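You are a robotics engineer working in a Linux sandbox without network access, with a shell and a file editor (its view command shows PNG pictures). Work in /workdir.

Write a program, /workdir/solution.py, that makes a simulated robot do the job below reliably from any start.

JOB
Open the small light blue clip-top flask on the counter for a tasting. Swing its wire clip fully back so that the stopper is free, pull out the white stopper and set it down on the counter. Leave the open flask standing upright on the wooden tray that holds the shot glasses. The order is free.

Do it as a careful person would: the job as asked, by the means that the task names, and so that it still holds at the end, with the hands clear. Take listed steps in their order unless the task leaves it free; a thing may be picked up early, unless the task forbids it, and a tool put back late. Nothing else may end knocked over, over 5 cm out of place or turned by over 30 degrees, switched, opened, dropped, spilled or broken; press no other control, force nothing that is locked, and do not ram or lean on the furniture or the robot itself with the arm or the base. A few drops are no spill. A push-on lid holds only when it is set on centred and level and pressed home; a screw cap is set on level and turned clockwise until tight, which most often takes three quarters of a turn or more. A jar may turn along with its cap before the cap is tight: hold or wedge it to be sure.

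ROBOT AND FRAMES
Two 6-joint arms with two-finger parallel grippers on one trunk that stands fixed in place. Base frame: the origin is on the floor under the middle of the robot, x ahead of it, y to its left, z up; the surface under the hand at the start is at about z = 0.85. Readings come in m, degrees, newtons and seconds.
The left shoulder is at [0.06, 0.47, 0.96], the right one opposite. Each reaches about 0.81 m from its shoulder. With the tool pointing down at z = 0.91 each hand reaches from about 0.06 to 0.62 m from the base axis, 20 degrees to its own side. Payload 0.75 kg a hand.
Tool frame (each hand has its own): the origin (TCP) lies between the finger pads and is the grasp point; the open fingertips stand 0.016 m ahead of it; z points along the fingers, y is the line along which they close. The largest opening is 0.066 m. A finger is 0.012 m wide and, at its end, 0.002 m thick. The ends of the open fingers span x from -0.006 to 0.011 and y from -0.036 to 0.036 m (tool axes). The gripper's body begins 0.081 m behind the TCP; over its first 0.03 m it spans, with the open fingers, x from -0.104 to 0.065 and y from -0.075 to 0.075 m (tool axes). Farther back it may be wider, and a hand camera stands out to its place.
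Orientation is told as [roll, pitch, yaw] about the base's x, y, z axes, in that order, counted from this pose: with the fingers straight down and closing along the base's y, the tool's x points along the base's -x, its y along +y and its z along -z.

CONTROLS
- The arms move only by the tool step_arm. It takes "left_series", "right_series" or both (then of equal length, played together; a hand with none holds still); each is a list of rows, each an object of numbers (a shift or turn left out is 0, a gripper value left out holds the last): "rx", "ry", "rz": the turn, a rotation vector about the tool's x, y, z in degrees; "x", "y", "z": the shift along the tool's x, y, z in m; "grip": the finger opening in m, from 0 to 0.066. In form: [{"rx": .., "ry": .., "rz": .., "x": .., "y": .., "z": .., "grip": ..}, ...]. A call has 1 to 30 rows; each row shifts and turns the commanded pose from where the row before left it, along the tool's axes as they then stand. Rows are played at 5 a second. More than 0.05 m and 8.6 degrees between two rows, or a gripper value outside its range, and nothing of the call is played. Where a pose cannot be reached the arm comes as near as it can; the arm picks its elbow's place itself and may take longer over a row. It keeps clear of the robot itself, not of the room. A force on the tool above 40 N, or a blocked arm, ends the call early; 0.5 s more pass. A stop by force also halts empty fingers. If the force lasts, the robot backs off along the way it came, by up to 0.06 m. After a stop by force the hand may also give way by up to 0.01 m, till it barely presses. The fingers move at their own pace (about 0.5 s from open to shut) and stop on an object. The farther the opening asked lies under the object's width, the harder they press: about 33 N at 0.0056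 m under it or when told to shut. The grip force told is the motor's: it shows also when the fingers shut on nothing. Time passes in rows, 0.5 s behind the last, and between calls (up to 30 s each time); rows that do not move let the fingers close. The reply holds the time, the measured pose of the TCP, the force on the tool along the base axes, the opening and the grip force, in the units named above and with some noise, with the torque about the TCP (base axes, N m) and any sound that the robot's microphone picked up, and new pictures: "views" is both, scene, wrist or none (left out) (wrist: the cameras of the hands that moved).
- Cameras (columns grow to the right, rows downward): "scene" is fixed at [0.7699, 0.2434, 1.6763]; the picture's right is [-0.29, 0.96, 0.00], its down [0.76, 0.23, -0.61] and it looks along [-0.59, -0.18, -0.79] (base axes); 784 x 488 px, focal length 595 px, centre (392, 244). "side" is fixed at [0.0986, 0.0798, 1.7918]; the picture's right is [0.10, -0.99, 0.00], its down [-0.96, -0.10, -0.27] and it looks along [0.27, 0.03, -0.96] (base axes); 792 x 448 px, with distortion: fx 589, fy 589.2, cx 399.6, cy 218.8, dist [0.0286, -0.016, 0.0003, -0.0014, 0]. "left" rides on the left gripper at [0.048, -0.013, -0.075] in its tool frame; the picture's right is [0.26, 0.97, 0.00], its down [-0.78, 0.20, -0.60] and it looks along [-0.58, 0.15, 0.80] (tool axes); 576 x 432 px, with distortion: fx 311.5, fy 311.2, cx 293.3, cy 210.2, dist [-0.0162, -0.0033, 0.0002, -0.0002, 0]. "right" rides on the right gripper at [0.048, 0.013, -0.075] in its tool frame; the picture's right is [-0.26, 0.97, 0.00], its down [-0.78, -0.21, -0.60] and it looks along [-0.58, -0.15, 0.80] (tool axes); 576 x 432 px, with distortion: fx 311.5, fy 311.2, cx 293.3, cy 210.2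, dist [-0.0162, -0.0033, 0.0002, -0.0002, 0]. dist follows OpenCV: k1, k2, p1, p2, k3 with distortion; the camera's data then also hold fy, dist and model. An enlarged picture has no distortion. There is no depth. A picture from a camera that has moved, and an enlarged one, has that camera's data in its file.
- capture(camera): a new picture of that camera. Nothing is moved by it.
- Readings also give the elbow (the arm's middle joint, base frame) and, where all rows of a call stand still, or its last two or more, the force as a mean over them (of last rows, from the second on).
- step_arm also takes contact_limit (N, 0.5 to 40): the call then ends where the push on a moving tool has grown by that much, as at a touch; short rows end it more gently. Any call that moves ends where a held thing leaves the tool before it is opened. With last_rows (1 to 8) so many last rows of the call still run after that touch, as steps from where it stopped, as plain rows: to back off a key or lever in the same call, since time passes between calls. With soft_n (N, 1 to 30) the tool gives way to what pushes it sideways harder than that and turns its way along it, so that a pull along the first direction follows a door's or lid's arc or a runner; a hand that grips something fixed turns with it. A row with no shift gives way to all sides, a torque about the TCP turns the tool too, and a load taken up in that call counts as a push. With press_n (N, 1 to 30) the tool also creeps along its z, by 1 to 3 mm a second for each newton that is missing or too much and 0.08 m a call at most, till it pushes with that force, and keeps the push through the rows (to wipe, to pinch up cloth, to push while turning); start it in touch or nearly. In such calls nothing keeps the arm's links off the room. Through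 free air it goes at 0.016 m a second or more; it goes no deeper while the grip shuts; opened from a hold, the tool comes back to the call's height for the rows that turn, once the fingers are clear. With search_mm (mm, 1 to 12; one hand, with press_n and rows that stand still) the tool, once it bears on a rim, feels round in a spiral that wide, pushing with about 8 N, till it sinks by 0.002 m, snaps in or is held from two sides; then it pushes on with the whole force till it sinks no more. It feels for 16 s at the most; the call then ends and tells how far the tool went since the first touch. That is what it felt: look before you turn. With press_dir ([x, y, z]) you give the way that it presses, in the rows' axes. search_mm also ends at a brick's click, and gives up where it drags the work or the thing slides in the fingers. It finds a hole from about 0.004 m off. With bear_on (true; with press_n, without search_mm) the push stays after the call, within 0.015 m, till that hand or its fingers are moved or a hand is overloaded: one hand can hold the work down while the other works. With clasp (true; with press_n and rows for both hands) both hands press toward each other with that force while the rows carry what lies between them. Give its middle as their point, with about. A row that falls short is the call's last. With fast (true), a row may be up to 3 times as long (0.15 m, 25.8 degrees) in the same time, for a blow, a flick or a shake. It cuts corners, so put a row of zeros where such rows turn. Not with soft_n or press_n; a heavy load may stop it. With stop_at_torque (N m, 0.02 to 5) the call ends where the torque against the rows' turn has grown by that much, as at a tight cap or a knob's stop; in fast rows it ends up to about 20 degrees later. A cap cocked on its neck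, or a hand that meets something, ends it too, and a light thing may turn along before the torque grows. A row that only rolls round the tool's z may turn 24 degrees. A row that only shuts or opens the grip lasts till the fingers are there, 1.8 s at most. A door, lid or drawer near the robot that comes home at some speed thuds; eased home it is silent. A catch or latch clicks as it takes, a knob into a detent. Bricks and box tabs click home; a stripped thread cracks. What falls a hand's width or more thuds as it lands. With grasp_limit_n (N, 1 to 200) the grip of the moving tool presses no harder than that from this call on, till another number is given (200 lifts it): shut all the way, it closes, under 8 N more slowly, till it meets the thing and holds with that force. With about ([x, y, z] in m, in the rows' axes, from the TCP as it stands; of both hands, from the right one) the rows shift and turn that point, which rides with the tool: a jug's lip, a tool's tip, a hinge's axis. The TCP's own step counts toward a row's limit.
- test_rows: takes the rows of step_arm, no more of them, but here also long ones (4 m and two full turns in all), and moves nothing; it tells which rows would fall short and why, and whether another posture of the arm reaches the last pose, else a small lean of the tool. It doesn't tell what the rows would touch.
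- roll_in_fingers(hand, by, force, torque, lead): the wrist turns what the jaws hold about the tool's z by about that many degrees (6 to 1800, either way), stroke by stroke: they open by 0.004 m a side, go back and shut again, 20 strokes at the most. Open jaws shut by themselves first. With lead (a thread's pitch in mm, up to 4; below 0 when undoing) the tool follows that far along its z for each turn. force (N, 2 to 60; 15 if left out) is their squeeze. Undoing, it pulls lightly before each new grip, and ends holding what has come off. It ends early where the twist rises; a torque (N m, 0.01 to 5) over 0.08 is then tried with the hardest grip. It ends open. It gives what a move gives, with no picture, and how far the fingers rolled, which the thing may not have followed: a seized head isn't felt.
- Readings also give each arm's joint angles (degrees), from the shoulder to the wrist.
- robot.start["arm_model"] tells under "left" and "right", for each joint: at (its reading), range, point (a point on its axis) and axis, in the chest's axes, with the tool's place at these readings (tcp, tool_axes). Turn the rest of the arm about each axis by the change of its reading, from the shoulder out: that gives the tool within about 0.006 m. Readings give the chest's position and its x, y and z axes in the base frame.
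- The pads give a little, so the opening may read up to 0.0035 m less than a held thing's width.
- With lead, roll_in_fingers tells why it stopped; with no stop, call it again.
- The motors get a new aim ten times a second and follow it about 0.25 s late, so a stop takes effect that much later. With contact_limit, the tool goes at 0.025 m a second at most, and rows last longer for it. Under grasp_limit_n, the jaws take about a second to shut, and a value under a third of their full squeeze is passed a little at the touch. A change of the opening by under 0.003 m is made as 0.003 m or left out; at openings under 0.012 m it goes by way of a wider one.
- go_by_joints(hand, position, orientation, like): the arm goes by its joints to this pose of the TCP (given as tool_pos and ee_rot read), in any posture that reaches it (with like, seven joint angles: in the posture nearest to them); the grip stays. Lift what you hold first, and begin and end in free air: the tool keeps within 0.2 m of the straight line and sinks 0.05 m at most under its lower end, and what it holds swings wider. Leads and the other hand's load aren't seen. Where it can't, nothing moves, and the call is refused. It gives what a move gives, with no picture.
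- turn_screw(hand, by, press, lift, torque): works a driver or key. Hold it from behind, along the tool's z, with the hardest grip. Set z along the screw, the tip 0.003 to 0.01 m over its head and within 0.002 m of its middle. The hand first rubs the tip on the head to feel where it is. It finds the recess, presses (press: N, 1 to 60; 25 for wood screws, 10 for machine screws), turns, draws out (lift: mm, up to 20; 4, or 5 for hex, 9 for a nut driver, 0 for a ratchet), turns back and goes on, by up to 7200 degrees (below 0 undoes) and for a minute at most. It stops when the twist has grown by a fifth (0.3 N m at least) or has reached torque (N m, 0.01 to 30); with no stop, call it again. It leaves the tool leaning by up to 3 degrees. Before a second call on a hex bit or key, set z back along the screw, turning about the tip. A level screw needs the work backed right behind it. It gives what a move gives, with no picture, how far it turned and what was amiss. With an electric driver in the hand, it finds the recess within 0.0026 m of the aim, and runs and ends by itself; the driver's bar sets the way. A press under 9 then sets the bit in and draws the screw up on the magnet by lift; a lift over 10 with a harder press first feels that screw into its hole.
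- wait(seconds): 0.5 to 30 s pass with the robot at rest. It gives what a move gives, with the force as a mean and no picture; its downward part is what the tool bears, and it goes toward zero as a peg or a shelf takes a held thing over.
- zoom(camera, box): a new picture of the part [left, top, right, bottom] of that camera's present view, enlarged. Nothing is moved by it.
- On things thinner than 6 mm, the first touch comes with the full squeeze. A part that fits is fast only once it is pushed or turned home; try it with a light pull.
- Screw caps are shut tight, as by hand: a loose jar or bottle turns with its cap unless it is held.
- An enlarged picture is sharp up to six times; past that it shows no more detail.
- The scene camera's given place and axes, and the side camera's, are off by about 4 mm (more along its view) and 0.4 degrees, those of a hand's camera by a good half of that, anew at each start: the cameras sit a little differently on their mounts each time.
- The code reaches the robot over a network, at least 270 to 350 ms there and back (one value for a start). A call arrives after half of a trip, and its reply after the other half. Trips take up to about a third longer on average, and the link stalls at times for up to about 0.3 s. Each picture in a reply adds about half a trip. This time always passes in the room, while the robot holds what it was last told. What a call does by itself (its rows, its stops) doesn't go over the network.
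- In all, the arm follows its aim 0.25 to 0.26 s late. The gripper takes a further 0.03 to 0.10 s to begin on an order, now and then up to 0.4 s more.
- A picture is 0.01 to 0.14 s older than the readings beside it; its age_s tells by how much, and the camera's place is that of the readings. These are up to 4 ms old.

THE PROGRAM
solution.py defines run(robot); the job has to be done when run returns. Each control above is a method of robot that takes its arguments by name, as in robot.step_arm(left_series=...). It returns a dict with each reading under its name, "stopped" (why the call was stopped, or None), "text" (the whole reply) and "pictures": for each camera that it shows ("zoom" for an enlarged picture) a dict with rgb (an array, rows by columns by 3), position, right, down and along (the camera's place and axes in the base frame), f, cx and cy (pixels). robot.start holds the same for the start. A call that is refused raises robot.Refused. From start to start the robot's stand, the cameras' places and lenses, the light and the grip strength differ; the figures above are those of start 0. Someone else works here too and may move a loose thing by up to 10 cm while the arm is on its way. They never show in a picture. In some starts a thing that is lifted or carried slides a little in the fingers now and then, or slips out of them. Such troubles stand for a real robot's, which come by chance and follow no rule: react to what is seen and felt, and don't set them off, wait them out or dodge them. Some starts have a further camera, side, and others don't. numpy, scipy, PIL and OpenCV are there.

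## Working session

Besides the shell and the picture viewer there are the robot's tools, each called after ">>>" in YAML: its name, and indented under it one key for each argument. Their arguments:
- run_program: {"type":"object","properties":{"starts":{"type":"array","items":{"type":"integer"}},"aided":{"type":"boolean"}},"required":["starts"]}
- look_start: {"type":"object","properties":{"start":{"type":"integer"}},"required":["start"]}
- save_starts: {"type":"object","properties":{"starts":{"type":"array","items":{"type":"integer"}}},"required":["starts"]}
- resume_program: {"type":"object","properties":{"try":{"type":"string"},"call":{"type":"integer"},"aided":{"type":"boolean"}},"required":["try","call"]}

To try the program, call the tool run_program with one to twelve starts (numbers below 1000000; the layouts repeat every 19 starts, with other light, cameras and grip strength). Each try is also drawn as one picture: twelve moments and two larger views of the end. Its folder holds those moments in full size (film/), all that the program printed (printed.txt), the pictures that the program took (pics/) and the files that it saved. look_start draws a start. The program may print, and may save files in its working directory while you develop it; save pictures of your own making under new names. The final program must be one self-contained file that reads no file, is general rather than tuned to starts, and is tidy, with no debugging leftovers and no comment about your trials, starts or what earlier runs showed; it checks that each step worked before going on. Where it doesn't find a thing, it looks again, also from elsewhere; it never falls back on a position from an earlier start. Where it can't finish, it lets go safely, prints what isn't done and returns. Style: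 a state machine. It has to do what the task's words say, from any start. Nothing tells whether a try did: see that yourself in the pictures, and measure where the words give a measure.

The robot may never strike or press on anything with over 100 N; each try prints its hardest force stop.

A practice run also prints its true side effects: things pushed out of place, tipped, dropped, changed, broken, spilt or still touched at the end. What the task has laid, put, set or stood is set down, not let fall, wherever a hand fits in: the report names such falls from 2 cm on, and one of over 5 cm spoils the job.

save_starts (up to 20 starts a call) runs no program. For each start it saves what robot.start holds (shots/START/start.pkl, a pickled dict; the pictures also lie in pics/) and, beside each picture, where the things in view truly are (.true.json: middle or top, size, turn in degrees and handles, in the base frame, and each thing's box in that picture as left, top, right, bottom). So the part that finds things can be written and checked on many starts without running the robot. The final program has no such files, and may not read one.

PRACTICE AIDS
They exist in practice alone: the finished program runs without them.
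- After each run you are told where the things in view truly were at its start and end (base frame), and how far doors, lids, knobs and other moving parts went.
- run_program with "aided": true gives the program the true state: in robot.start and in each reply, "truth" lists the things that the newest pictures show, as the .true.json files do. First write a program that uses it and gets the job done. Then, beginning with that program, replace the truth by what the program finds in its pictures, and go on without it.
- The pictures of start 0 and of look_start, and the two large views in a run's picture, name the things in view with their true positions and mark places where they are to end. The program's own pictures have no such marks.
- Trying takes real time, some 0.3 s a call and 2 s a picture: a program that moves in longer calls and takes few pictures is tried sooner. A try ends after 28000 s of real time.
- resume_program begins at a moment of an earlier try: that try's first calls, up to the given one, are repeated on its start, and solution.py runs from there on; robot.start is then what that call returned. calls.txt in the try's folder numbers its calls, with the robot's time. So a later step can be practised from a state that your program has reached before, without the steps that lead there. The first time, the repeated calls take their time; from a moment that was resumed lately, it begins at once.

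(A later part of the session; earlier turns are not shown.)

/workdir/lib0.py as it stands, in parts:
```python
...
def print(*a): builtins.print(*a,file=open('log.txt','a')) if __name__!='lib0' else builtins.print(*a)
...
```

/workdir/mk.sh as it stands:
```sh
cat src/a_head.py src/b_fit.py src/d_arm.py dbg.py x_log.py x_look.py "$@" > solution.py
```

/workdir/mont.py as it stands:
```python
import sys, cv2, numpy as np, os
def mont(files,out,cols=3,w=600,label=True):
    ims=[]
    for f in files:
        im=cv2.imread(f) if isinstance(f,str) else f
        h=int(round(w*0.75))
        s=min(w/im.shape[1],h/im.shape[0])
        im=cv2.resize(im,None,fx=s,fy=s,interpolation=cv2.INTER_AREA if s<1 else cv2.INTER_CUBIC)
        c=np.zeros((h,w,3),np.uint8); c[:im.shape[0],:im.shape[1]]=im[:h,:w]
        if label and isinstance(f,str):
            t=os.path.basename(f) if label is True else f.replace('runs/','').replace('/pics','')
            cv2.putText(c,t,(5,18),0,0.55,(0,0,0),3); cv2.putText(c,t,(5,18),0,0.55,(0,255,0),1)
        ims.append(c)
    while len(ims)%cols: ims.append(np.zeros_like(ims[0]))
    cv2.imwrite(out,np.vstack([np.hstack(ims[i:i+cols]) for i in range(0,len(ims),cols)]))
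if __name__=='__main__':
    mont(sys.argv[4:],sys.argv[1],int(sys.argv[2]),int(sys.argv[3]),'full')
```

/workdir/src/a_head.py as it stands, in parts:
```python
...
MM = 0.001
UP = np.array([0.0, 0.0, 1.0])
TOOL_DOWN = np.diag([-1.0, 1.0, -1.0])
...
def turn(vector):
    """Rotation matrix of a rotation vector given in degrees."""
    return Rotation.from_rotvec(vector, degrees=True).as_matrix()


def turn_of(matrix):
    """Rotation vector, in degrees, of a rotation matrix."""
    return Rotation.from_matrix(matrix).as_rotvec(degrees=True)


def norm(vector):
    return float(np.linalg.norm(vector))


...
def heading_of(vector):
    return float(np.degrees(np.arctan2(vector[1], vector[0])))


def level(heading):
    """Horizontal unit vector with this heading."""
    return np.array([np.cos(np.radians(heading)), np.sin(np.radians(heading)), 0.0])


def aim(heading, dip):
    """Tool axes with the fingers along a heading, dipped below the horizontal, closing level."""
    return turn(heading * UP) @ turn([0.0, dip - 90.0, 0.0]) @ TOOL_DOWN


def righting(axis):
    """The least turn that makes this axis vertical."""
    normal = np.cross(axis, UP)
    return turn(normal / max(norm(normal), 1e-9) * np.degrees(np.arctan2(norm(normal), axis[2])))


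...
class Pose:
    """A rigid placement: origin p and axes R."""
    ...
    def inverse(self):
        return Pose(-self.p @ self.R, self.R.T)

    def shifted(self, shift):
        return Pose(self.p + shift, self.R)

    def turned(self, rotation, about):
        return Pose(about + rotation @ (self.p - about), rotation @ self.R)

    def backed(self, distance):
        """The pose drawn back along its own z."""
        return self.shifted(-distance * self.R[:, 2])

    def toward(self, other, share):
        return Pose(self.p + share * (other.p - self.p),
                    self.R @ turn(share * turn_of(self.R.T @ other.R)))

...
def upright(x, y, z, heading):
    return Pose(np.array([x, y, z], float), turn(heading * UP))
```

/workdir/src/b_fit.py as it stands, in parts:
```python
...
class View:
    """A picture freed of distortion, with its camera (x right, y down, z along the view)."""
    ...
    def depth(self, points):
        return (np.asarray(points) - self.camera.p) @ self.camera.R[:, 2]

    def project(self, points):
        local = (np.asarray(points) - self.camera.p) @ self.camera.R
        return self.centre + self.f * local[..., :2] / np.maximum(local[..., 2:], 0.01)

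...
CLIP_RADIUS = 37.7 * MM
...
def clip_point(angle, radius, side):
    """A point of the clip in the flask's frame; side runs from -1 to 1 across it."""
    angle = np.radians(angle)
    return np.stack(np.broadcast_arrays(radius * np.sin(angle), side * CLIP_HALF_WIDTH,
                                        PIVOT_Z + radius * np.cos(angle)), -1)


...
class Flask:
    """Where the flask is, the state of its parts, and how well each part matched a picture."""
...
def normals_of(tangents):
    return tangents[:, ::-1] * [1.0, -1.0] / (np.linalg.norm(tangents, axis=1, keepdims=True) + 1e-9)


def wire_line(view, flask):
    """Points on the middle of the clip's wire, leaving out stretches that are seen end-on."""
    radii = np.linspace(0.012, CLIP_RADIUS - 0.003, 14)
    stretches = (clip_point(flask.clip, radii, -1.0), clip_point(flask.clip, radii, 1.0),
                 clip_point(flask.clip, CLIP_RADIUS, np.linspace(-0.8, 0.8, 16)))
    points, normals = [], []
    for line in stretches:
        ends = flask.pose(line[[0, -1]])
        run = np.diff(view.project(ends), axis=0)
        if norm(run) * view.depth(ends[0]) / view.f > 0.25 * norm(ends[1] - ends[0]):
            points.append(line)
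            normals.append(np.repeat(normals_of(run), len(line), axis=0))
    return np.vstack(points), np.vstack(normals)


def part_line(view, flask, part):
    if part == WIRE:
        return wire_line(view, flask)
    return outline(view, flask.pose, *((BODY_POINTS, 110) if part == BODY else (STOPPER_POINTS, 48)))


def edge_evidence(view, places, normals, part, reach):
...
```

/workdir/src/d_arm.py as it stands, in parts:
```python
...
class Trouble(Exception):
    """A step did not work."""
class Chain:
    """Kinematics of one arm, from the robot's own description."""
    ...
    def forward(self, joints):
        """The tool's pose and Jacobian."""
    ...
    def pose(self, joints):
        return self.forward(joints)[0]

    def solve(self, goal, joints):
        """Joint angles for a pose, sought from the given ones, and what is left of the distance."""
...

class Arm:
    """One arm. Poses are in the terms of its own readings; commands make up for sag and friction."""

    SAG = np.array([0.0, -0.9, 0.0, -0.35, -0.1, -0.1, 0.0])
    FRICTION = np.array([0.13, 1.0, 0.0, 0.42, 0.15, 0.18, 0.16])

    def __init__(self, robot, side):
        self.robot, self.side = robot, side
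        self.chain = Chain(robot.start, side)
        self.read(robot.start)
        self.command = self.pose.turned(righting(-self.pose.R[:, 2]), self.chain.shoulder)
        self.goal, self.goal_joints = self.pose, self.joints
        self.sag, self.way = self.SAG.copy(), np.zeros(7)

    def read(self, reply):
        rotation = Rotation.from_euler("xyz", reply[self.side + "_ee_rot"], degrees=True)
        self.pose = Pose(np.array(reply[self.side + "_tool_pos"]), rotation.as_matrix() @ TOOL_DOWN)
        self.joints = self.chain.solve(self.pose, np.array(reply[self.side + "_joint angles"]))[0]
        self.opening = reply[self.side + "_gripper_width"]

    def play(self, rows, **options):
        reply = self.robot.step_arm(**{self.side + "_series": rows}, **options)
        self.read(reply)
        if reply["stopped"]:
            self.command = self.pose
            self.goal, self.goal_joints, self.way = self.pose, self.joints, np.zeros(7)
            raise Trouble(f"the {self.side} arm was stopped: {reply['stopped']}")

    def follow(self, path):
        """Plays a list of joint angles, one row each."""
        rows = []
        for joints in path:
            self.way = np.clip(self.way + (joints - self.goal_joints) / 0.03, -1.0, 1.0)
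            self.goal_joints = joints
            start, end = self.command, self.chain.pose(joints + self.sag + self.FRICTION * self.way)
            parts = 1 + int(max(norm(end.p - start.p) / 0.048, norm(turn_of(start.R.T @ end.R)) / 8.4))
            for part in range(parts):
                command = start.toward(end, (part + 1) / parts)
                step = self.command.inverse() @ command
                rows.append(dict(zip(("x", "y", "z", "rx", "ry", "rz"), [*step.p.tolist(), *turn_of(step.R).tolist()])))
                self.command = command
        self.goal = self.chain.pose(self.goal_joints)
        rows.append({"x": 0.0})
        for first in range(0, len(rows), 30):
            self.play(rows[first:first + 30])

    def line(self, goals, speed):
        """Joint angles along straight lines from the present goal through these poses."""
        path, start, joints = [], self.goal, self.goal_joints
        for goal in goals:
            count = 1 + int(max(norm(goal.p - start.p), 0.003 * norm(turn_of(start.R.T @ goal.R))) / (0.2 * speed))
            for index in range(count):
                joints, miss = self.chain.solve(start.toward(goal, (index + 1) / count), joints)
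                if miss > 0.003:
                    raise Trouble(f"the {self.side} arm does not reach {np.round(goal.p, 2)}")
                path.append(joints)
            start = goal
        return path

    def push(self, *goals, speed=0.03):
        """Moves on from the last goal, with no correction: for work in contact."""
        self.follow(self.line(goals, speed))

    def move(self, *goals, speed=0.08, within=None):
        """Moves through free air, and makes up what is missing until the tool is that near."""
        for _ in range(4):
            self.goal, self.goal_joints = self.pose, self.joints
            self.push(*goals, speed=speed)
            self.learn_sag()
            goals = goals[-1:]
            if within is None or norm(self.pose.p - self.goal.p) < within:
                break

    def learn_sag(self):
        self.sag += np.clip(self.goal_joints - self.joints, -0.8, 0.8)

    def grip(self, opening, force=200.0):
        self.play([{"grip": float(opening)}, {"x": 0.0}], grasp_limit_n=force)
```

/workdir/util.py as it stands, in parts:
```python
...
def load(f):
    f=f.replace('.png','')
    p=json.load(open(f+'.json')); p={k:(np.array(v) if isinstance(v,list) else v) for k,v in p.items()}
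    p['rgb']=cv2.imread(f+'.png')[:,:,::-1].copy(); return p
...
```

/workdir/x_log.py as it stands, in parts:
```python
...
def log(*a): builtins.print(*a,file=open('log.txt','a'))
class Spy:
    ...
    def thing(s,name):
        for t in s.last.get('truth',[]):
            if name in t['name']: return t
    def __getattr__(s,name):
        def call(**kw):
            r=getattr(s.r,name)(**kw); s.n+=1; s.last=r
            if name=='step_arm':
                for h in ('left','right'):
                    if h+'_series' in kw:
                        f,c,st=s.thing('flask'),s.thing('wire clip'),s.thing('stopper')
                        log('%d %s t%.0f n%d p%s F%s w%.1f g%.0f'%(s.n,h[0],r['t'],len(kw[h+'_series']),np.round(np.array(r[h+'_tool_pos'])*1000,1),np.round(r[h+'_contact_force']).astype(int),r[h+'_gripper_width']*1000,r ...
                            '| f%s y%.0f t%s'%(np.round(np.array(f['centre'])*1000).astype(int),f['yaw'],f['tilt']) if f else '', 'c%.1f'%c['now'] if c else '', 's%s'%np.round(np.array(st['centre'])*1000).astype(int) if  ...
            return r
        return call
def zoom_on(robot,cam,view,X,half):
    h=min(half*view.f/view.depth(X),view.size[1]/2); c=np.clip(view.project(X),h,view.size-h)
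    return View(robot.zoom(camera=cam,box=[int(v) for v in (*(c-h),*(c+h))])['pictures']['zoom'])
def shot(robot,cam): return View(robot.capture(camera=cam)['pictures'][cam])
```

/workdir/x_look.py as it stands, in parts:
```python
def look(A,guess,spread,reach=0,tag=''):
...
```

View /workdir/tmp/m.png

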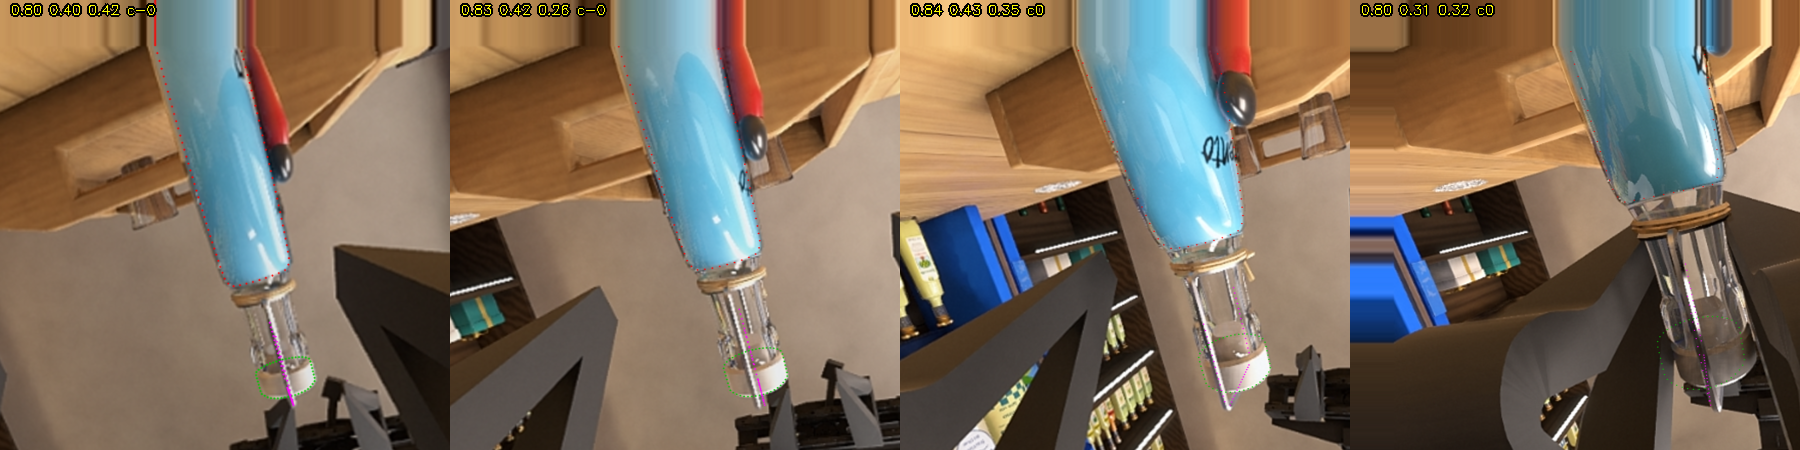

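```bash
cd /workdir && python3 - <<'EOF'
s=open('src/d_arm.py').read()
s=s[:s.index('class Arm:')]+'''class Arm:
    """One arm. Poses are in the terms of its own readings; commands make up for sag, friction and load."""

    SAG = np.array([0.0, -0.9, 0.0, -0.35, -0.1, -0.1, 0.0])
    FRICTION = np.array([0.13, 1.0, 0.0, 0.42, 0.15, 0.18, 0.16])
    STIFFNESS = np.array([157.0, 300.0, 1.0, 400.0, 100.0, 120.0, 40.0])

    def __init__(self, robot, side):
        self.robot, self.side = robot, side
        self.chain = Chain(robot.start, side)
        self.read(robot.start)
        self.restart()
        self.command = self.pose.turned(righting(-self.pose.R[:, 2]), self.chain.shoulder)
        self.sag = self.SAG.copy()

    def read(self, reply):
        rotation = Rotation.from_euler("xyz", reply[self.side + "_ee_rot"], degrees=True)
        self.pose = Pose(np.array(reply[self.side + "_tool_pos"]), rotation.as_matrix() @ TOOL_DOWN)
        self.joints = self.chain.solve(self.pose, np.array(reply[self.side + "_joint angles"]))[0]
        self.opening = reply[self.side + "_gripper_width"]
        self.squeeze = reply[self.side + "_grasp_force"]

    def restart(self):
        """Takes the measured pose as the commanded one, as the robot does after a stop."""
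        self.command = self.goal = self.pose
        self.goal_joints, self.way, self.force = self.joints, np.zeros(7), np.zeros(3)

    def stay(self):
        """Makes the present pose the goal, with no lead against friction."""
        self.goal, self.goal_joints, self.way = self.pose, self.joints, np.zeros(7)

    def rows(self, path):
        """Rows that lead through a list of joint angles while the tool presses with self.force."""
        rows = []
        for joints in path:
            self.way = np.clip(self.way + (joints - self.goal_joints) / 0.03, -1.0, 1.0)
            self.goal_joints = joints
            self.goal, jacobian = self.chain.forward(joints)
            lead = self.sag + self.FRICTION * self.way + np.degrees(self.force @ jacobian[:3] / self.STIFFNESS)
            start, end = self.command, self.chain.pose(joints + lead)
            parts = 1 + int(max(norm(end.p - start.p) / 0.048, norm(turn_of(start.R.T @ end.R)) / 8.4))
            for part in range(parts):
                command = start.toward(end, (part + 1) / parts)
                step = self.command.inverse() @ command
                rows.append(dict(zip(("x", "y", "z", "rx", "ry", "rz"), [*step.p.tolist(), *turn_of(step.R).tolist()])))
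                self.command = command
        return rows

    def bearing(self, force):
        """Rows that bring the tool's push to this force while it stays in place."""
        rows, before = [], self.force
        for share in np.linspace(0.0, 1.0, 3 + int(norm(force - before) / 4.0))[1:]:
            self.force = before + share * (force - before)
            rows += self.rows([self.goal_joints])
        return rows

    def line(self, goals, speed):
        """Joint angles along straight lines from the present goal through these poses."""
        path, start, joints = [], self.goal, self.goal_joints
        for goal in goals:
            count = 1 + int(max(norm(goal.p - start.p), 0.003 * norm(turn_of(start.R.T @ goal.R))) / (0.2 * speed))
            for index in range(count):
                joints, miss = self.chain.solve(start.toward(goal, (index + 1) / count), joints)
                if miss > 0.003:
                    raise Trouble(f"the {self.side} arm does not reach {np.round(goal.p, 2)}")
                path.append(joints)
            start = goal
        return path

    def push(self, *goals, speed=0.03):
        """Moves on from the last goal, with no correction: for work in contact."""
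        play({self: self.rows(self.line(goals, speed))})

    def move(self, *goals, speed=0.08, within=None):
        """Moves through free air, and makes up what is missing until the tool is that near."""
        self.force = np.zeros(3)
        for _ in range(4):
            self.goal, self.goal_joints = self.pose, self.joints
            self.push(*goals, speed=speed)
            self.sag += np.clip(self.goal_joints - self.joints, -0.8, 0.8)
            goals = goals[-1:]
            if within is None or norm(self.pose.p - self.goal.p) < within:
                break

    def grip(self, opening, force=200.0):
        play({self: [{"grip": float(opening)}]}, grasp_limit_n=force)


def play(series, **options):
    """Plays the rows of one arm, or of both together, and lets them come to rest."""
    count = 1 + max(map(len, series.values()))
    series = {arm: rows + [{"x": 0.0}] * (count - len(rows)) for arm, rows in series.items()}
    for first in range(0, count, 30):
        batch = {arm.side + "_series": rows[first:first + 30] for arm, rows in series.items()}
        reply = next(iter(series)).robot.step_arm(**batch, **options)
        for arm in series:
            arm.read(reply)
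            if reply["stopped"]:
                arm.restart()
        if reply["stopped"]:
            raise Trouble(reply["stopped"])
'''
open('src/d_arm.py','w').write(s)

s=open('src/b_fit.py').read()
old=s[s.index('def wire_line'):s.index('def part_line')]
new='''def wire_line(view, flask):
    """Points on the middle of the clip's wire, but for those that are seen end-on or lie behind the neck."""
    radii = np.linspace(0.008, CLIP_RADIUS - 0.003, 18)
    stretches = (clip_point(flask.clip, radii, -1.0), clip_point(flask.clip, radii, 1.0),
                 clip_point(flask.clip, CLIP_RADIUS, np.linspace(-0.8, 0.8, 16)))
    points, normals = [], []
    for line in stretches:
        ends = flask.pose(line[[0, -1]])
        run = np.diff(view.project(ends), axis=0)
        if norm(run) * view.depth(ends[0]) / view.f > 0.25 * norm(ends[1] - ends[0]):
            points.append(line)
            normals.append(np.repeat(normals_of(run), len(line), axis=0))
    points, normals = np.vstack(points), np.vstack(normals)
    sight = flask.pose.inverse()(view.camera.p) - points
    share = -(points * sight)[:, :2].sum(axis=1) / (sight[:, :2] ** 2).sum(axis=1)
    nearest = points + np.maximum(share, 0.0)[:, None] * sight
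    seen = (np.hypot(nearest[:, 0], nearest[:, 1]) > 10.0 * MM) | (nearest[:, 2] > 149.0 * MM)
    return points[seen], normals[seen]


'''
open('src/b_fit.py','w').write(s.replace(old,new))
s=open('x_log.py').read()
old=s[s.index("            if name=='step_arm':"):s.index("            return r")]
new='''            if name=='step_arm':
                f,c,st=s.thing('flask'),s.thing('wire clip'),s.thing('stopper'); I=lambda v,k=1:' '.join('%.0f'%(a*k) for a in v)
                log('%d t%.0f'%(s.n,r['t']),*['%s%d [%s] F[%s] w%.1f g%.1f'%(h[0].upper(),len(kw[h+'_series']),I(r[h+'_tool_pos'],1000),I(r[h+'_contact_force']),r[h+'_gripper_width']*1000,r[h+'_grasp_force']) for h in ('left','right') if h+'_series' in kw],
                    '| f[%s] y%.0f t%s'%(I(f['centre'],1000),f['yaw'],f['tilt']) if f else '', 'c%.1f'%c['now'] if c else '', 's[%s]'%I(st['centre'],1000) if st else '', r['stopped'] or '', *[l for l in r['text'].split('\\n') if 'sound' in l or 'heard' in l])
'''
open('x_log.py','w').write(s.replace(old,new))
EOF
cat > e10.py <<'EOF'
def servo(A,f,point,tag,within=0.0015):
    for i in range(4):
        A.move(Pose(f.pose(point),A.goal.R),within=.0015,speed=0.05)
        f=look(A,f,[3,3,3,1.5,1.5,2,1],0,tag)
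        if norm(f.pose(point)-A.pose.p)<within: break
    return f
def run(robot):
    robot=Spy(robot); L,R=Arm(robot,'left'),Arm(robot,'right'); scene=View(robot.start['pictures']['scene'])
    def true():
        t=robot.thing('flask'); b=robot.thing('wire clip')['pivot']; return Flask(upright(b[0],b[1],b[2]-.114,t['yaw']-90),robot.thing('wire clip')['now'])
    def snap(): zoom_on(robot,'scene',scene,true().pose([0,0,.12]),.06)
    f=true(); tray=np.array(robot.thing('tray')['centre'])
    G=Pose(np.array([-0.002,0.016,.116]),aim(98,28))
    g=f.pose@G.shifted([.01,-.09,0])
    L.move(g.shifted([0,0,.1]),g)
    f=look(L,f,[10,10,10,4,4,3,1],0.06,'far')
    L.move(f.pose@G.shifted([0.006,-.045,0]))
    f=look(L,f,[3,3,3,2,2,2,1],0,'near')
    fl=servo(L,f,G.p,'in',.002); log(L.joints)
    L.grip(0,8); L.grip(0); shot(robot,'left')
    f=true()
    C=Pose(np.array([0.010,.018,.161]),aim(-90,45)); R.grip(.03)
    R.move(f.pose@C.shifted([0,.09,.06]),f.pose@C.shifted([0,.07,0])); log(R.joints)
    f=look(R,f,[10,10,10,4,4,3,1],0.06,'far')
    R.move(f.pose@C.backed(.025))
    f=look(R,f,[3,3,3,2,2,2,1],0,'near')
    f=servo(R,f,C.backed(.008).p,'in',.003)
    R.push(Pose(f.pose(C.backed(-.001).p),R.goal.R)); R.push(R.goal.shifted(f.pose.R[:,0]*.004))
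    X=f.pose.R[:,0]; L.stay(); R.stay()
    for F in np.arange(6,32,2.5):
        gap=R.pose.p-L.pose.p
        play({L:L.bearing(-F*X-5*UP),R:R.bearing(F*X)}); log('    dq',np.round(L.joints-L.goal_joints,1),np.round(R.joints-R.goal_joints,1))
        if (R.pose.p-L.pose.p-gap)@X>.006 and F>6: break
    snap(); L.stay(); R.stay(); play({L:L.bearing(0*X),R:R.bearing(0*X)})
    R.move(R.pose.shifted(-X*.006).backed(.012))
    L.grip(L.opening+.008); L.grip(.06)
    fl=look(L,replace(fl,clip=15),[5,5,3,2,2,4,5],0.02,'free')
    fl=servo(L,fl,[0.001,-.007,.098],'low'); L.grip(0,8); L.grip(0); fl=look(L,fl,[3,3,3,2,2,4,3],0,'held'); snap()
    f=look(R,replace(f,clip=15),[5,5,3,2,2,4,5],0.02,'swing'); X=f.pose.R[:,0]
    tip=np.array([.006,-.015*np.sign(R.goal.R[:,1]@X),.014])
    for a in np.arange(8,105,8):
        r=np.interp(a,[10,40],[.033,.030]); y=np.interp(a,[15,45],[.9,.1])
        R.push(Pose(f.pose(clip_point(a,r,y))-R.goal.R@tip,R.goal.R)); log('   a',a,'lag',np.round((R.pose.p-R.goal.p)*1000,1))
    snap(); shot(robot,'right'); shot(robot,'left')
    R.move(R.pose.shifted([0,0,.01]).backed(.04)); R.grip(.04)
    S=Pose(np.array([0,.003,.159]),aim(-90,40))
    R.move(f.pose@S.backed(.025))
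    f=look(R,replace(f,clip=85),[3,3,3,2,2,3,8],0,'stopper')
    f=servo(R,f,S.p,'stopper'); R.grip(0,8); R.grip(0); snap()
    L.stay(); R.stay(); Z=f.pose.R[:,2]
    for F in np.arange(6,40,4):
        gap=R.pose.p-L.pose.p
        play({L:L.bearing(-F*Z*.7),R:R.bearing(F*Z)}); log('    dq',np.round(L.joints-L.goal_joints,1),np.round(R.joints-R.goal_joints,1))
        if robot.thing('stopper')['centre'][2]-robot.thing('flask')['centre'][2]>.078: break
    snap(); L.stay(); R.stay(); play({L:L.bearing(0*X),R:R.bearing(0*X)})
    R.move(R.pose.shifted([0,0,.02]),Pose(f.pose(S.p+[0,.15,.02]),R.goal.R),Pose(f.pose(S.p+[0,.15,-.11]),R.goal.R))
    for i in range(14):
        R.push(R.goal.shifted([0,0,-.004])); log('   lag',np.round((R.pose.p-R.goal.p)*1000,1))
        if R.pose.p[2]-R.goal.p[2]>0.003: break
    shot(robot,'right'); R.stay(); play({R:R.bearing(0*X)}); R.grip(.03); R.move(R.pose.shifted([0,0,.12]))
    held=L.pose.inverse()@fl.pose; t=true(); spot=tray+[0,-.04,0]; spot[2]=.859
    yaw=heading_of(spot-L.chain.shoulder)-heading_of(t.pose.p-L.chain.shoulder)
    P=L.pose.turned(turn(yaw*UP),fl.pose.p).shifted(spot-t.pose.p)
    L.move(L.pose.shifted([0,0,.09]),P.shifted([0,0,.085]),P.shifted([0,0,.02])); log(L.joints)
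    for i in range(14):
        L.push(L.goal.shifted([0,0,-.004])); log('   lag',np.round((L.pose.p-L.goal.p)*1000,1))
        if L.pose.p[2]-L.goal.p[2]>0.003: break
    shot(robot,'scene'); L.stay(); play({L:L.bearing(0*X)}); L.grip(L.opening+.008); L.grip(.066); shot(robot,'left')
    L.move(L.pose.shifted(-.05*level(heading_of(L.pose.R[:,2])))); L.move(L.pose.shifted([0,0,.1])); shot(robot,'scene')
EOF
sh mk.sh e10.py
```

```text
(no output)
```

>>> run_program:
  starts: [3]
  aided: true

```text
start 3: the program crashed; ended at 120 s after 92 calls; force stops 0; side effects: flask blue is still touched; picture: runs/014_start3/film.png
truly, at the start (base frame, m): wire clip middle [0.39, -0.06, 0.988], turned to 0.0 degrees (shut 0.0, open 85.0); blue clip top flask middle [0.386, -0.06, 0.92], turned -90.0 degrees; wooden tray middle [0.43, 0.2, 0.881], turned -90.0 degrees; bottle stopper middle [0.39, -0.06, 0.991], turned -90.0 degrees; shot glass middle [0.39, 0.31, 0.889], turned -90.0 degrees; shot glass middle [0.49, 0.31, 0.889], turned -90.0 degrees; certificate card middle [0.53, -0.36, 0.85], its own corners [[0.499, -0.293, 0.85], [0.485, -0.419, 0.85], [0.561, -0.427, 0.85], [0.574, -0.301, 0.85]], 100% lying open
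truly, at the end (base frame, m): wire clip middle [0.403, -0.043, 0.988], turned to 5.9 degrees (shut 0.0, open 85.0); blue clip top flask middle [0.403, -0.052, 0.921], turned -88.0 degrees; wooden tray middle [0.43, 0.2, 0.881], turned -90.0 degrees; bottle stopper middle [0.406, -0.042, 0.992], turned -88.0 degrees; certificate card middle [0.53, -0.36, 0.85], its own corners [[0.499, -0.293, 0.85], [0.485, -0.419, 0.85], [0.561, -0.427, 0.85], [0.574, -0.301, 0.85]], 100% lying open; shot glass middle [0.39, 0.31, 0.889], turned -90.0 degrees; shot glass middle [0.49, 0.31, 0.889], turned -90.0 degrees; box lid middle [0.72, -0.34, 0.947], turned -95.0 degrees; gift box middle [0.72, -0.34, 0.898], turned -95.0 degrees
truly, parts that move: wire clip turns from 0 (shut) to 85 (open) degrees: 0 at the start, 0 to 5.9 on the way, 5.9 at the end
Traceback (most recent call last):
  File "solution.py", line 617, in run
    play({L:L.bearing(-F*Z*.7),R:R.bearing(F*Z)}); log('    dq',np.round(L.joints-L.goal_joints,1),np.round(R.joints-R.goal_joints,1))
    ~~~~^^^^^^^^^^^^^^^^^^^^^^^^^^^^^^^^^^^^^^^^^
  File "solution.py", line 511, in play
    raise Trouble(reply["stopped"])
<run_path>.Trouble: stopped in row 3 (right hand): the held thing left the tool; the commanded pose is now the measured one
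```

```bash
cd /workdir && cut -c1-190 runs/014_start3/log.txt | head -64; python3 mont.py tmp/m.png 5 360 runs/014_start3/look0[0-6]*.png
```

```text
1 t6 L27 [384 13 965] F[3 -2 5] w65.9 g0.0 | f[386 -60 920] y-90 t0 c0.0 s[390 -60 991] 
   look far dtop [-0.8  4.2 -0.7] drot [ 0.2 -3.1 -2.9] [0.74 0.41 0.31] clip 0 top in tool [-57.8  -4.3  47.7]
4 t9 L4 [386 -26 964] F[-9 12 3] w65.9 g0.1 | f[386 -60 920] y-90 t0 c0.0 s[390 -60 991] 
   look near dtop [-0.1 -0.8  1.1] drot [ 0.2  0.2 -2. ] [0.76 0.43 0.33] clip 1 top in tool [-42.    1.8  12. ]
7 t13 L6 [391 -72 965] F[-12 16 1] w65.9 g0.0 | f[386 -60 920] y-90 t0 c0.0 s[390 -60 991] 
   look in dtop [0.  0.1 0.5] drot [-0.2 -0.6  2.5] [0.78 0.42 0.32] clip 1 top in tool [-19.2   0.9 -28.1]
[ 49.7317  31.7278   0.      82.9722  76.6029  30.206  -95.3254]
10 t19 L2 [392 -73 967] F[-8 11 1] w15.1 g9.3 | f[386 -60 920] y-90 t0 c0.0 s[389 -60 991] 
11 t20 L2 [392 -73 966] F[-8 11 2] w14.8 g28.9 | f[386 -60 920] y-90 t0 c0.0 s[389 -60 991] 
13 t22 R2 [260 -130 1108] F[-2 -2 -3] w29.9 g0.1 | f[386 -60 920] y-90 t0 c0.0 s[389 -60 991] 
14 t28 R24 [380 -148 1013] F[2 -0 7] w29.9 g0.0 | f[386 -60 920] y-90 t0 c0.0 s[389 -60 991] 
[ 29.4493   4.7115   0.     104.7793  48.1139  55.4747 -83.9139]
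   look far dtop [-16.1  -6.1 -14.9] drot [-0.8 -3.9 -0.6] [0.6  0.37 0.39] clip -1 top in tool [-34.8   7.5  81.4]
17 t31 R5 [360 -101 1012] F[-10 -11 -2] w29.9 g0.2 | f[386 -60 920] y-90 t0 c0.0 s[389 -60 991] 
   look near dtop [7.1 0.4 5.1] drot [-0.4  2.  -1.9] [0.51 0.28 0.34] clip -1 top in tool [ -5.4 -17.5  45.5]
20 t34 R3 [368 -88 1007] F[-11 -11 -3] w29.9 g0.1 | f[386 -60 920] y-90 t0 c0.0 s[389 -60 991] 
   look in dtop [-0.1 -2.5  0.8] drot [ 0.9 -0.7 -1.3] [0.5  0.29 0.35] clip -2 top in tool [  1.4 -10.8  29.9]
23 t37 R2 [368 -91 1006] F[14 12 1] w29.9 g0.2 | f[386 -60 920] y-90 t0 c0.0 s[389 -60 991] 
   look in dtop [-0.8 -0.6 -0.1] drot [ 0.3 -0.4 -0.1] [0.52 0.29 0.37] clip -2 top in tool [-0.8 -9.8 31.1]
26 t40 R3 [366 -86 1000] F[-11 -11 -2] w29.9 g0.0 | f[386 -60 920] y-90 t0 c0.0 s[389 -60 991] 
27 t41 R2 [364 -85 1000] F[14 10 -1] w29.9 g0.1 | f[386 -60 920] y-90 t0 c0.0 s[389 -60 991] 
28 t43 L4 [403 -67 967] F[-2 4 1] w14.8 g28.7 R4 [358 -82 1001] F[9 7 3] w29.9 g0.1 | f[397 -55 920] y-88 t1 c0.0 s[400 -54 992] 
    dq [-1.  -0.1  0.   0.   0.  -0.5 -0.1] [ 0.5  0.   0.  -0.1  0.6  0.6 -0.5]
29 t44 L3 [407 -65 966] F[-9 8 1] w14.8 g29.5 R3 [354 -80 1000] F[9 6 2] w29.9 g0.0 | f[400 -52 920] y-88 t0 c0.0 s[403 -52 991] 
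    dq [-1.3 -0.   0.  -0.  -0.3 -0.6  0.6] [ 0.9 -0.1  0.   0.2  0.8  0.7 -0.9]
31 t46 L5 [408 -64 967] F[-6 9 -2] w14.8 g28.8 R5 [352 -80 1000] F[-5 -1 -6] w29.9 g0.0 | f[402 -51 920] y-88 t0 c0.0 s[405 -51 992] 
32 t48 R2 [358 -89 1009] F[0 1 -8] w29.9 g0.1 | f[402 -51 920] y-88 t0 c0.0 s[405 -51 992] 
33 t49 L2 [408 -64 967] F[-10 12 -2] w22.7 g0.0 | f[402 -51 920] y-88 t0 c0.0 s[406 -51 991] 
34 t50 L2 [408 -64 967] F[-4 7 -1] w59.8 g0.0 | f[402 -51 920] y-88 t0 c0.0 s[406 -51 991] 
   look free dtop [15.2  9.6 -0.1] drot [-0.1 -0.1  0.5] [0.77 0.44 0.36] clip 3 top in tool [-17.1   0.1 -28.8]
37 t54 L5 [408 -41 946] F[13 -17 -5] w59.8 g0.2 | f[402 -51 920] y-88 t0 c0.0 s[406 -51 991] 
38 t55 L2 [407 -40 949] F[13 -15 -6] w59.8 g0.0 | f[402 -51 920] y-88 t0 c0.0 s[406 -51 991] 
   look low dtop [-0.4 -0.8 -0. ] drot [-0.8  0.5 -3.1] [0.76 0.49 0.28] clip 2 top in tool [-44.6  -1.2 -15.1]
41 t58 L2 [406 -41 950] F[-11 12 1] w59.8 g0.0 | f[402 -51 920] y-88 t0 c0.0 s[406 -51 991] 
   look low dtop [ 0.2  0.1 -0.4] drot [-0.2 -0.2  0.6] [0.78 0.5  0.28] clip 2 top in tool [-43.1   0.5 -15.5]
44 t60 L2 [406 -42 949] F[-12 12 2] w59.8 g0.1 | f[402 -51 920] y-88 t0 c0.0 s[406 -51 991] 
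   look low dtop [-0.2  0.   0. ] drot [ 0.1  0.  -1.3] [0.77 0.49 0.3 ] clip 3 top in tool [-43.1  -0.2 -16.5]
47 t65 L2 [406 -43 950] F[-10 9 1] w25.9 g7.0 | f[402 -51 920] y-88 t0 c0.0 s[405 -51 991] 
48 t67 L2 [406 -43 950] F[-10 10 2] w25.6 g32.9 | f[402 -51 920] y-88 t0 c0.0 s[405 -51 991] 
   look held dtop [-0.4 -0.5  0.3] drot [-1.4 -1.7  6. ] [0.75 0.5  0.31] clip -0 top in tool [-42.1  -0.5 -16.3]
   look swing dtop [ 3.7 -4.3 14. ] drot [-1.6 -2.3 -5.8] [0.64 0.31 0.31] clip 21 top in tool [ -3.  -24.3  17.8]
54 t72 R3 [360 -90 1015] F[-0 1 -8] w29.9 g0.1 | f[402 -51 920] y-88 t0 c0.0 s[405 -51 991] 
   a 8 lag [-0.3 -0.2  0.1]
55 t73 R2 [357 -88 1014] F[11 8 -2] w29.9 g0.1 | f[402 -51 920] y-88 t0 c0.0 s[405 -51 991] 
   a 16 lag [0.4 0.5 0.9]
56 t74 R2 [354 -86 1011] F[-2 -1 4] w29.9 g0.0 | f[402 -51 920] y-88 t0 c0.0 s[405 -51 991] 
   a 24 lag [ 0.1 -0.   0.7]
57 t75 R2 [351 -83 1008] F[2 1 6] w29.9 g0.0 | f[402 -51 920] y-88 t0 c0.0 s[405 -51 991] 
   a 32 lag [-0.1 -0.7  1.6]
58 t76 R2 [348 -79 1005] F[2 0 6] w29.9 g0.0 | f[402 -51 920] y-88 t0 c0.0 s[405 -51 991] 
   a 40 lag [-0.4 -0.1  1.5]
59 t78 R2 [346 -77 1001] F[2 -0 6] w29.9 g0.1 | f[402 -51 920] y-88 t0 c0.0 s[405 -51 991] 
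   a 48 lag [-0.   0.   1.2]
60 t79 R2 [344 -77 997] F[5 4 5] w29.9 g0.1 | f[402 -51 920] y-88 t0 c0.0 s[405 -51 991] 
   a 56 lag [-0.2 -0.4  0.5]
61 t80 R2 [342 -77 994] F[3 1 6] w29.9 g0.0 | f[402 -51 920] y-88 t0 c0.0 s[405 -51 991] 
   a 64 lag [-0.4 -0.5  0.6]
62 t82 R2 [340 -77 990] F[1 -1 5] w29.9 g0.1 | f[402 -51 920] y-88 t0 c0.0 s[405 -51 991] 
   a 72 lag [-0.6 -0.6  0.7]
63 t83 R2 [341 -77 986] F[2 1 7] w29.9 g0.0 | f[402 -51 920] y-88 t0 c0.0 s[405 -51 991] 
   a 80 lag [ 0.3 -0.4  1.3]
64 t84 R2 [340 -77 981] F[3 1 6] w29.9 g0.1 | f[402 -51 920] y-88 t0 c0.0 s[405 -51 991] 
   a 88 lag [-0.1 -0.4  0.8]
65 t85 R2 [340 -77 979] F[1 0 6] w29.9 g0.0 | f[402 -51 920] y-88 t0 c0.0 s[405 -51 991] 
```

View /workdir/tmp/m.png

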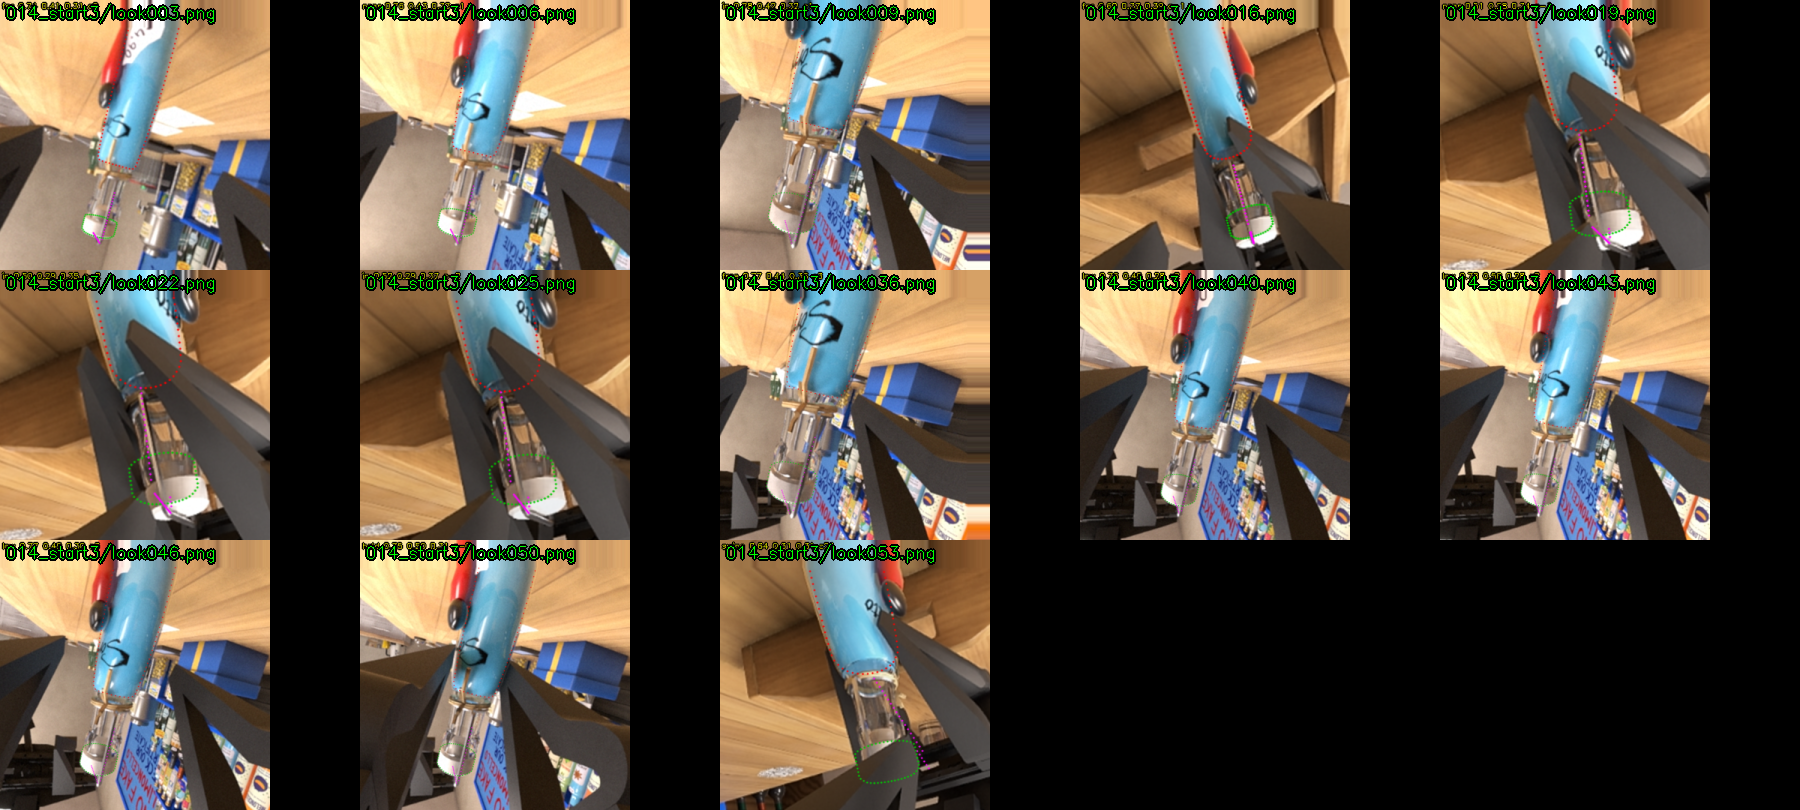

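```bash
cd /workdir && ls runs/014_start3/pics/*.png | sed 's/.*pics.//;s/.png//' | tr '\n' ' '; cd runs/014_start3/pics; F=$(ls *zoom.png | sed -n '1p;3p;4p;6p;9p;14p;15p;17p'); cd /workdir; python3 mont.py tmp/m.png 4 470 $(for f in $F; do echo runs/014_start3/pics/$f; done); cat runs/014_start3/pics/$(echo $F | cut -d' ' -f1 | sed s/png/json/); python3 -c "
import cv2,glob;print(cv2.imread(sorted(glob.glob('runs/014_start3/pics/*zoom.png'))[0]).shape)"
```

```text
000_left 000_right 000_scene 000_side 003_left 004_zoom 006_left 007_zoom 010_left 011_zoom 015_left 019_right 020_zoom 022_right 023_zoom 026_right 027_zoom 029_right 030_zoom 036_zoom 042_left 043_zoom 047_left 048_zoom 051_left 052_zoom 054_left 055_zoom 059_left 060_zoom 061_zoom 062_right 063_zoom 080_zoom 081_right 082_left 087_right 088_zoom 091_right 092_zoom 094_right 095_zoom 098_right 099_zoom 103_zoom {"position": [0.3593, 0.0997, 0.9584], "right": [0.9421, 0.2531, -0.2196], "down": [0.1747, 0.1886, 0.9664], "along": [0.2861, -0.9489, 0.1334], "f": 1001.2, "cx": 385.7, "cy": 245.7, "age_s": 0.024}(435, 576, 3)
```

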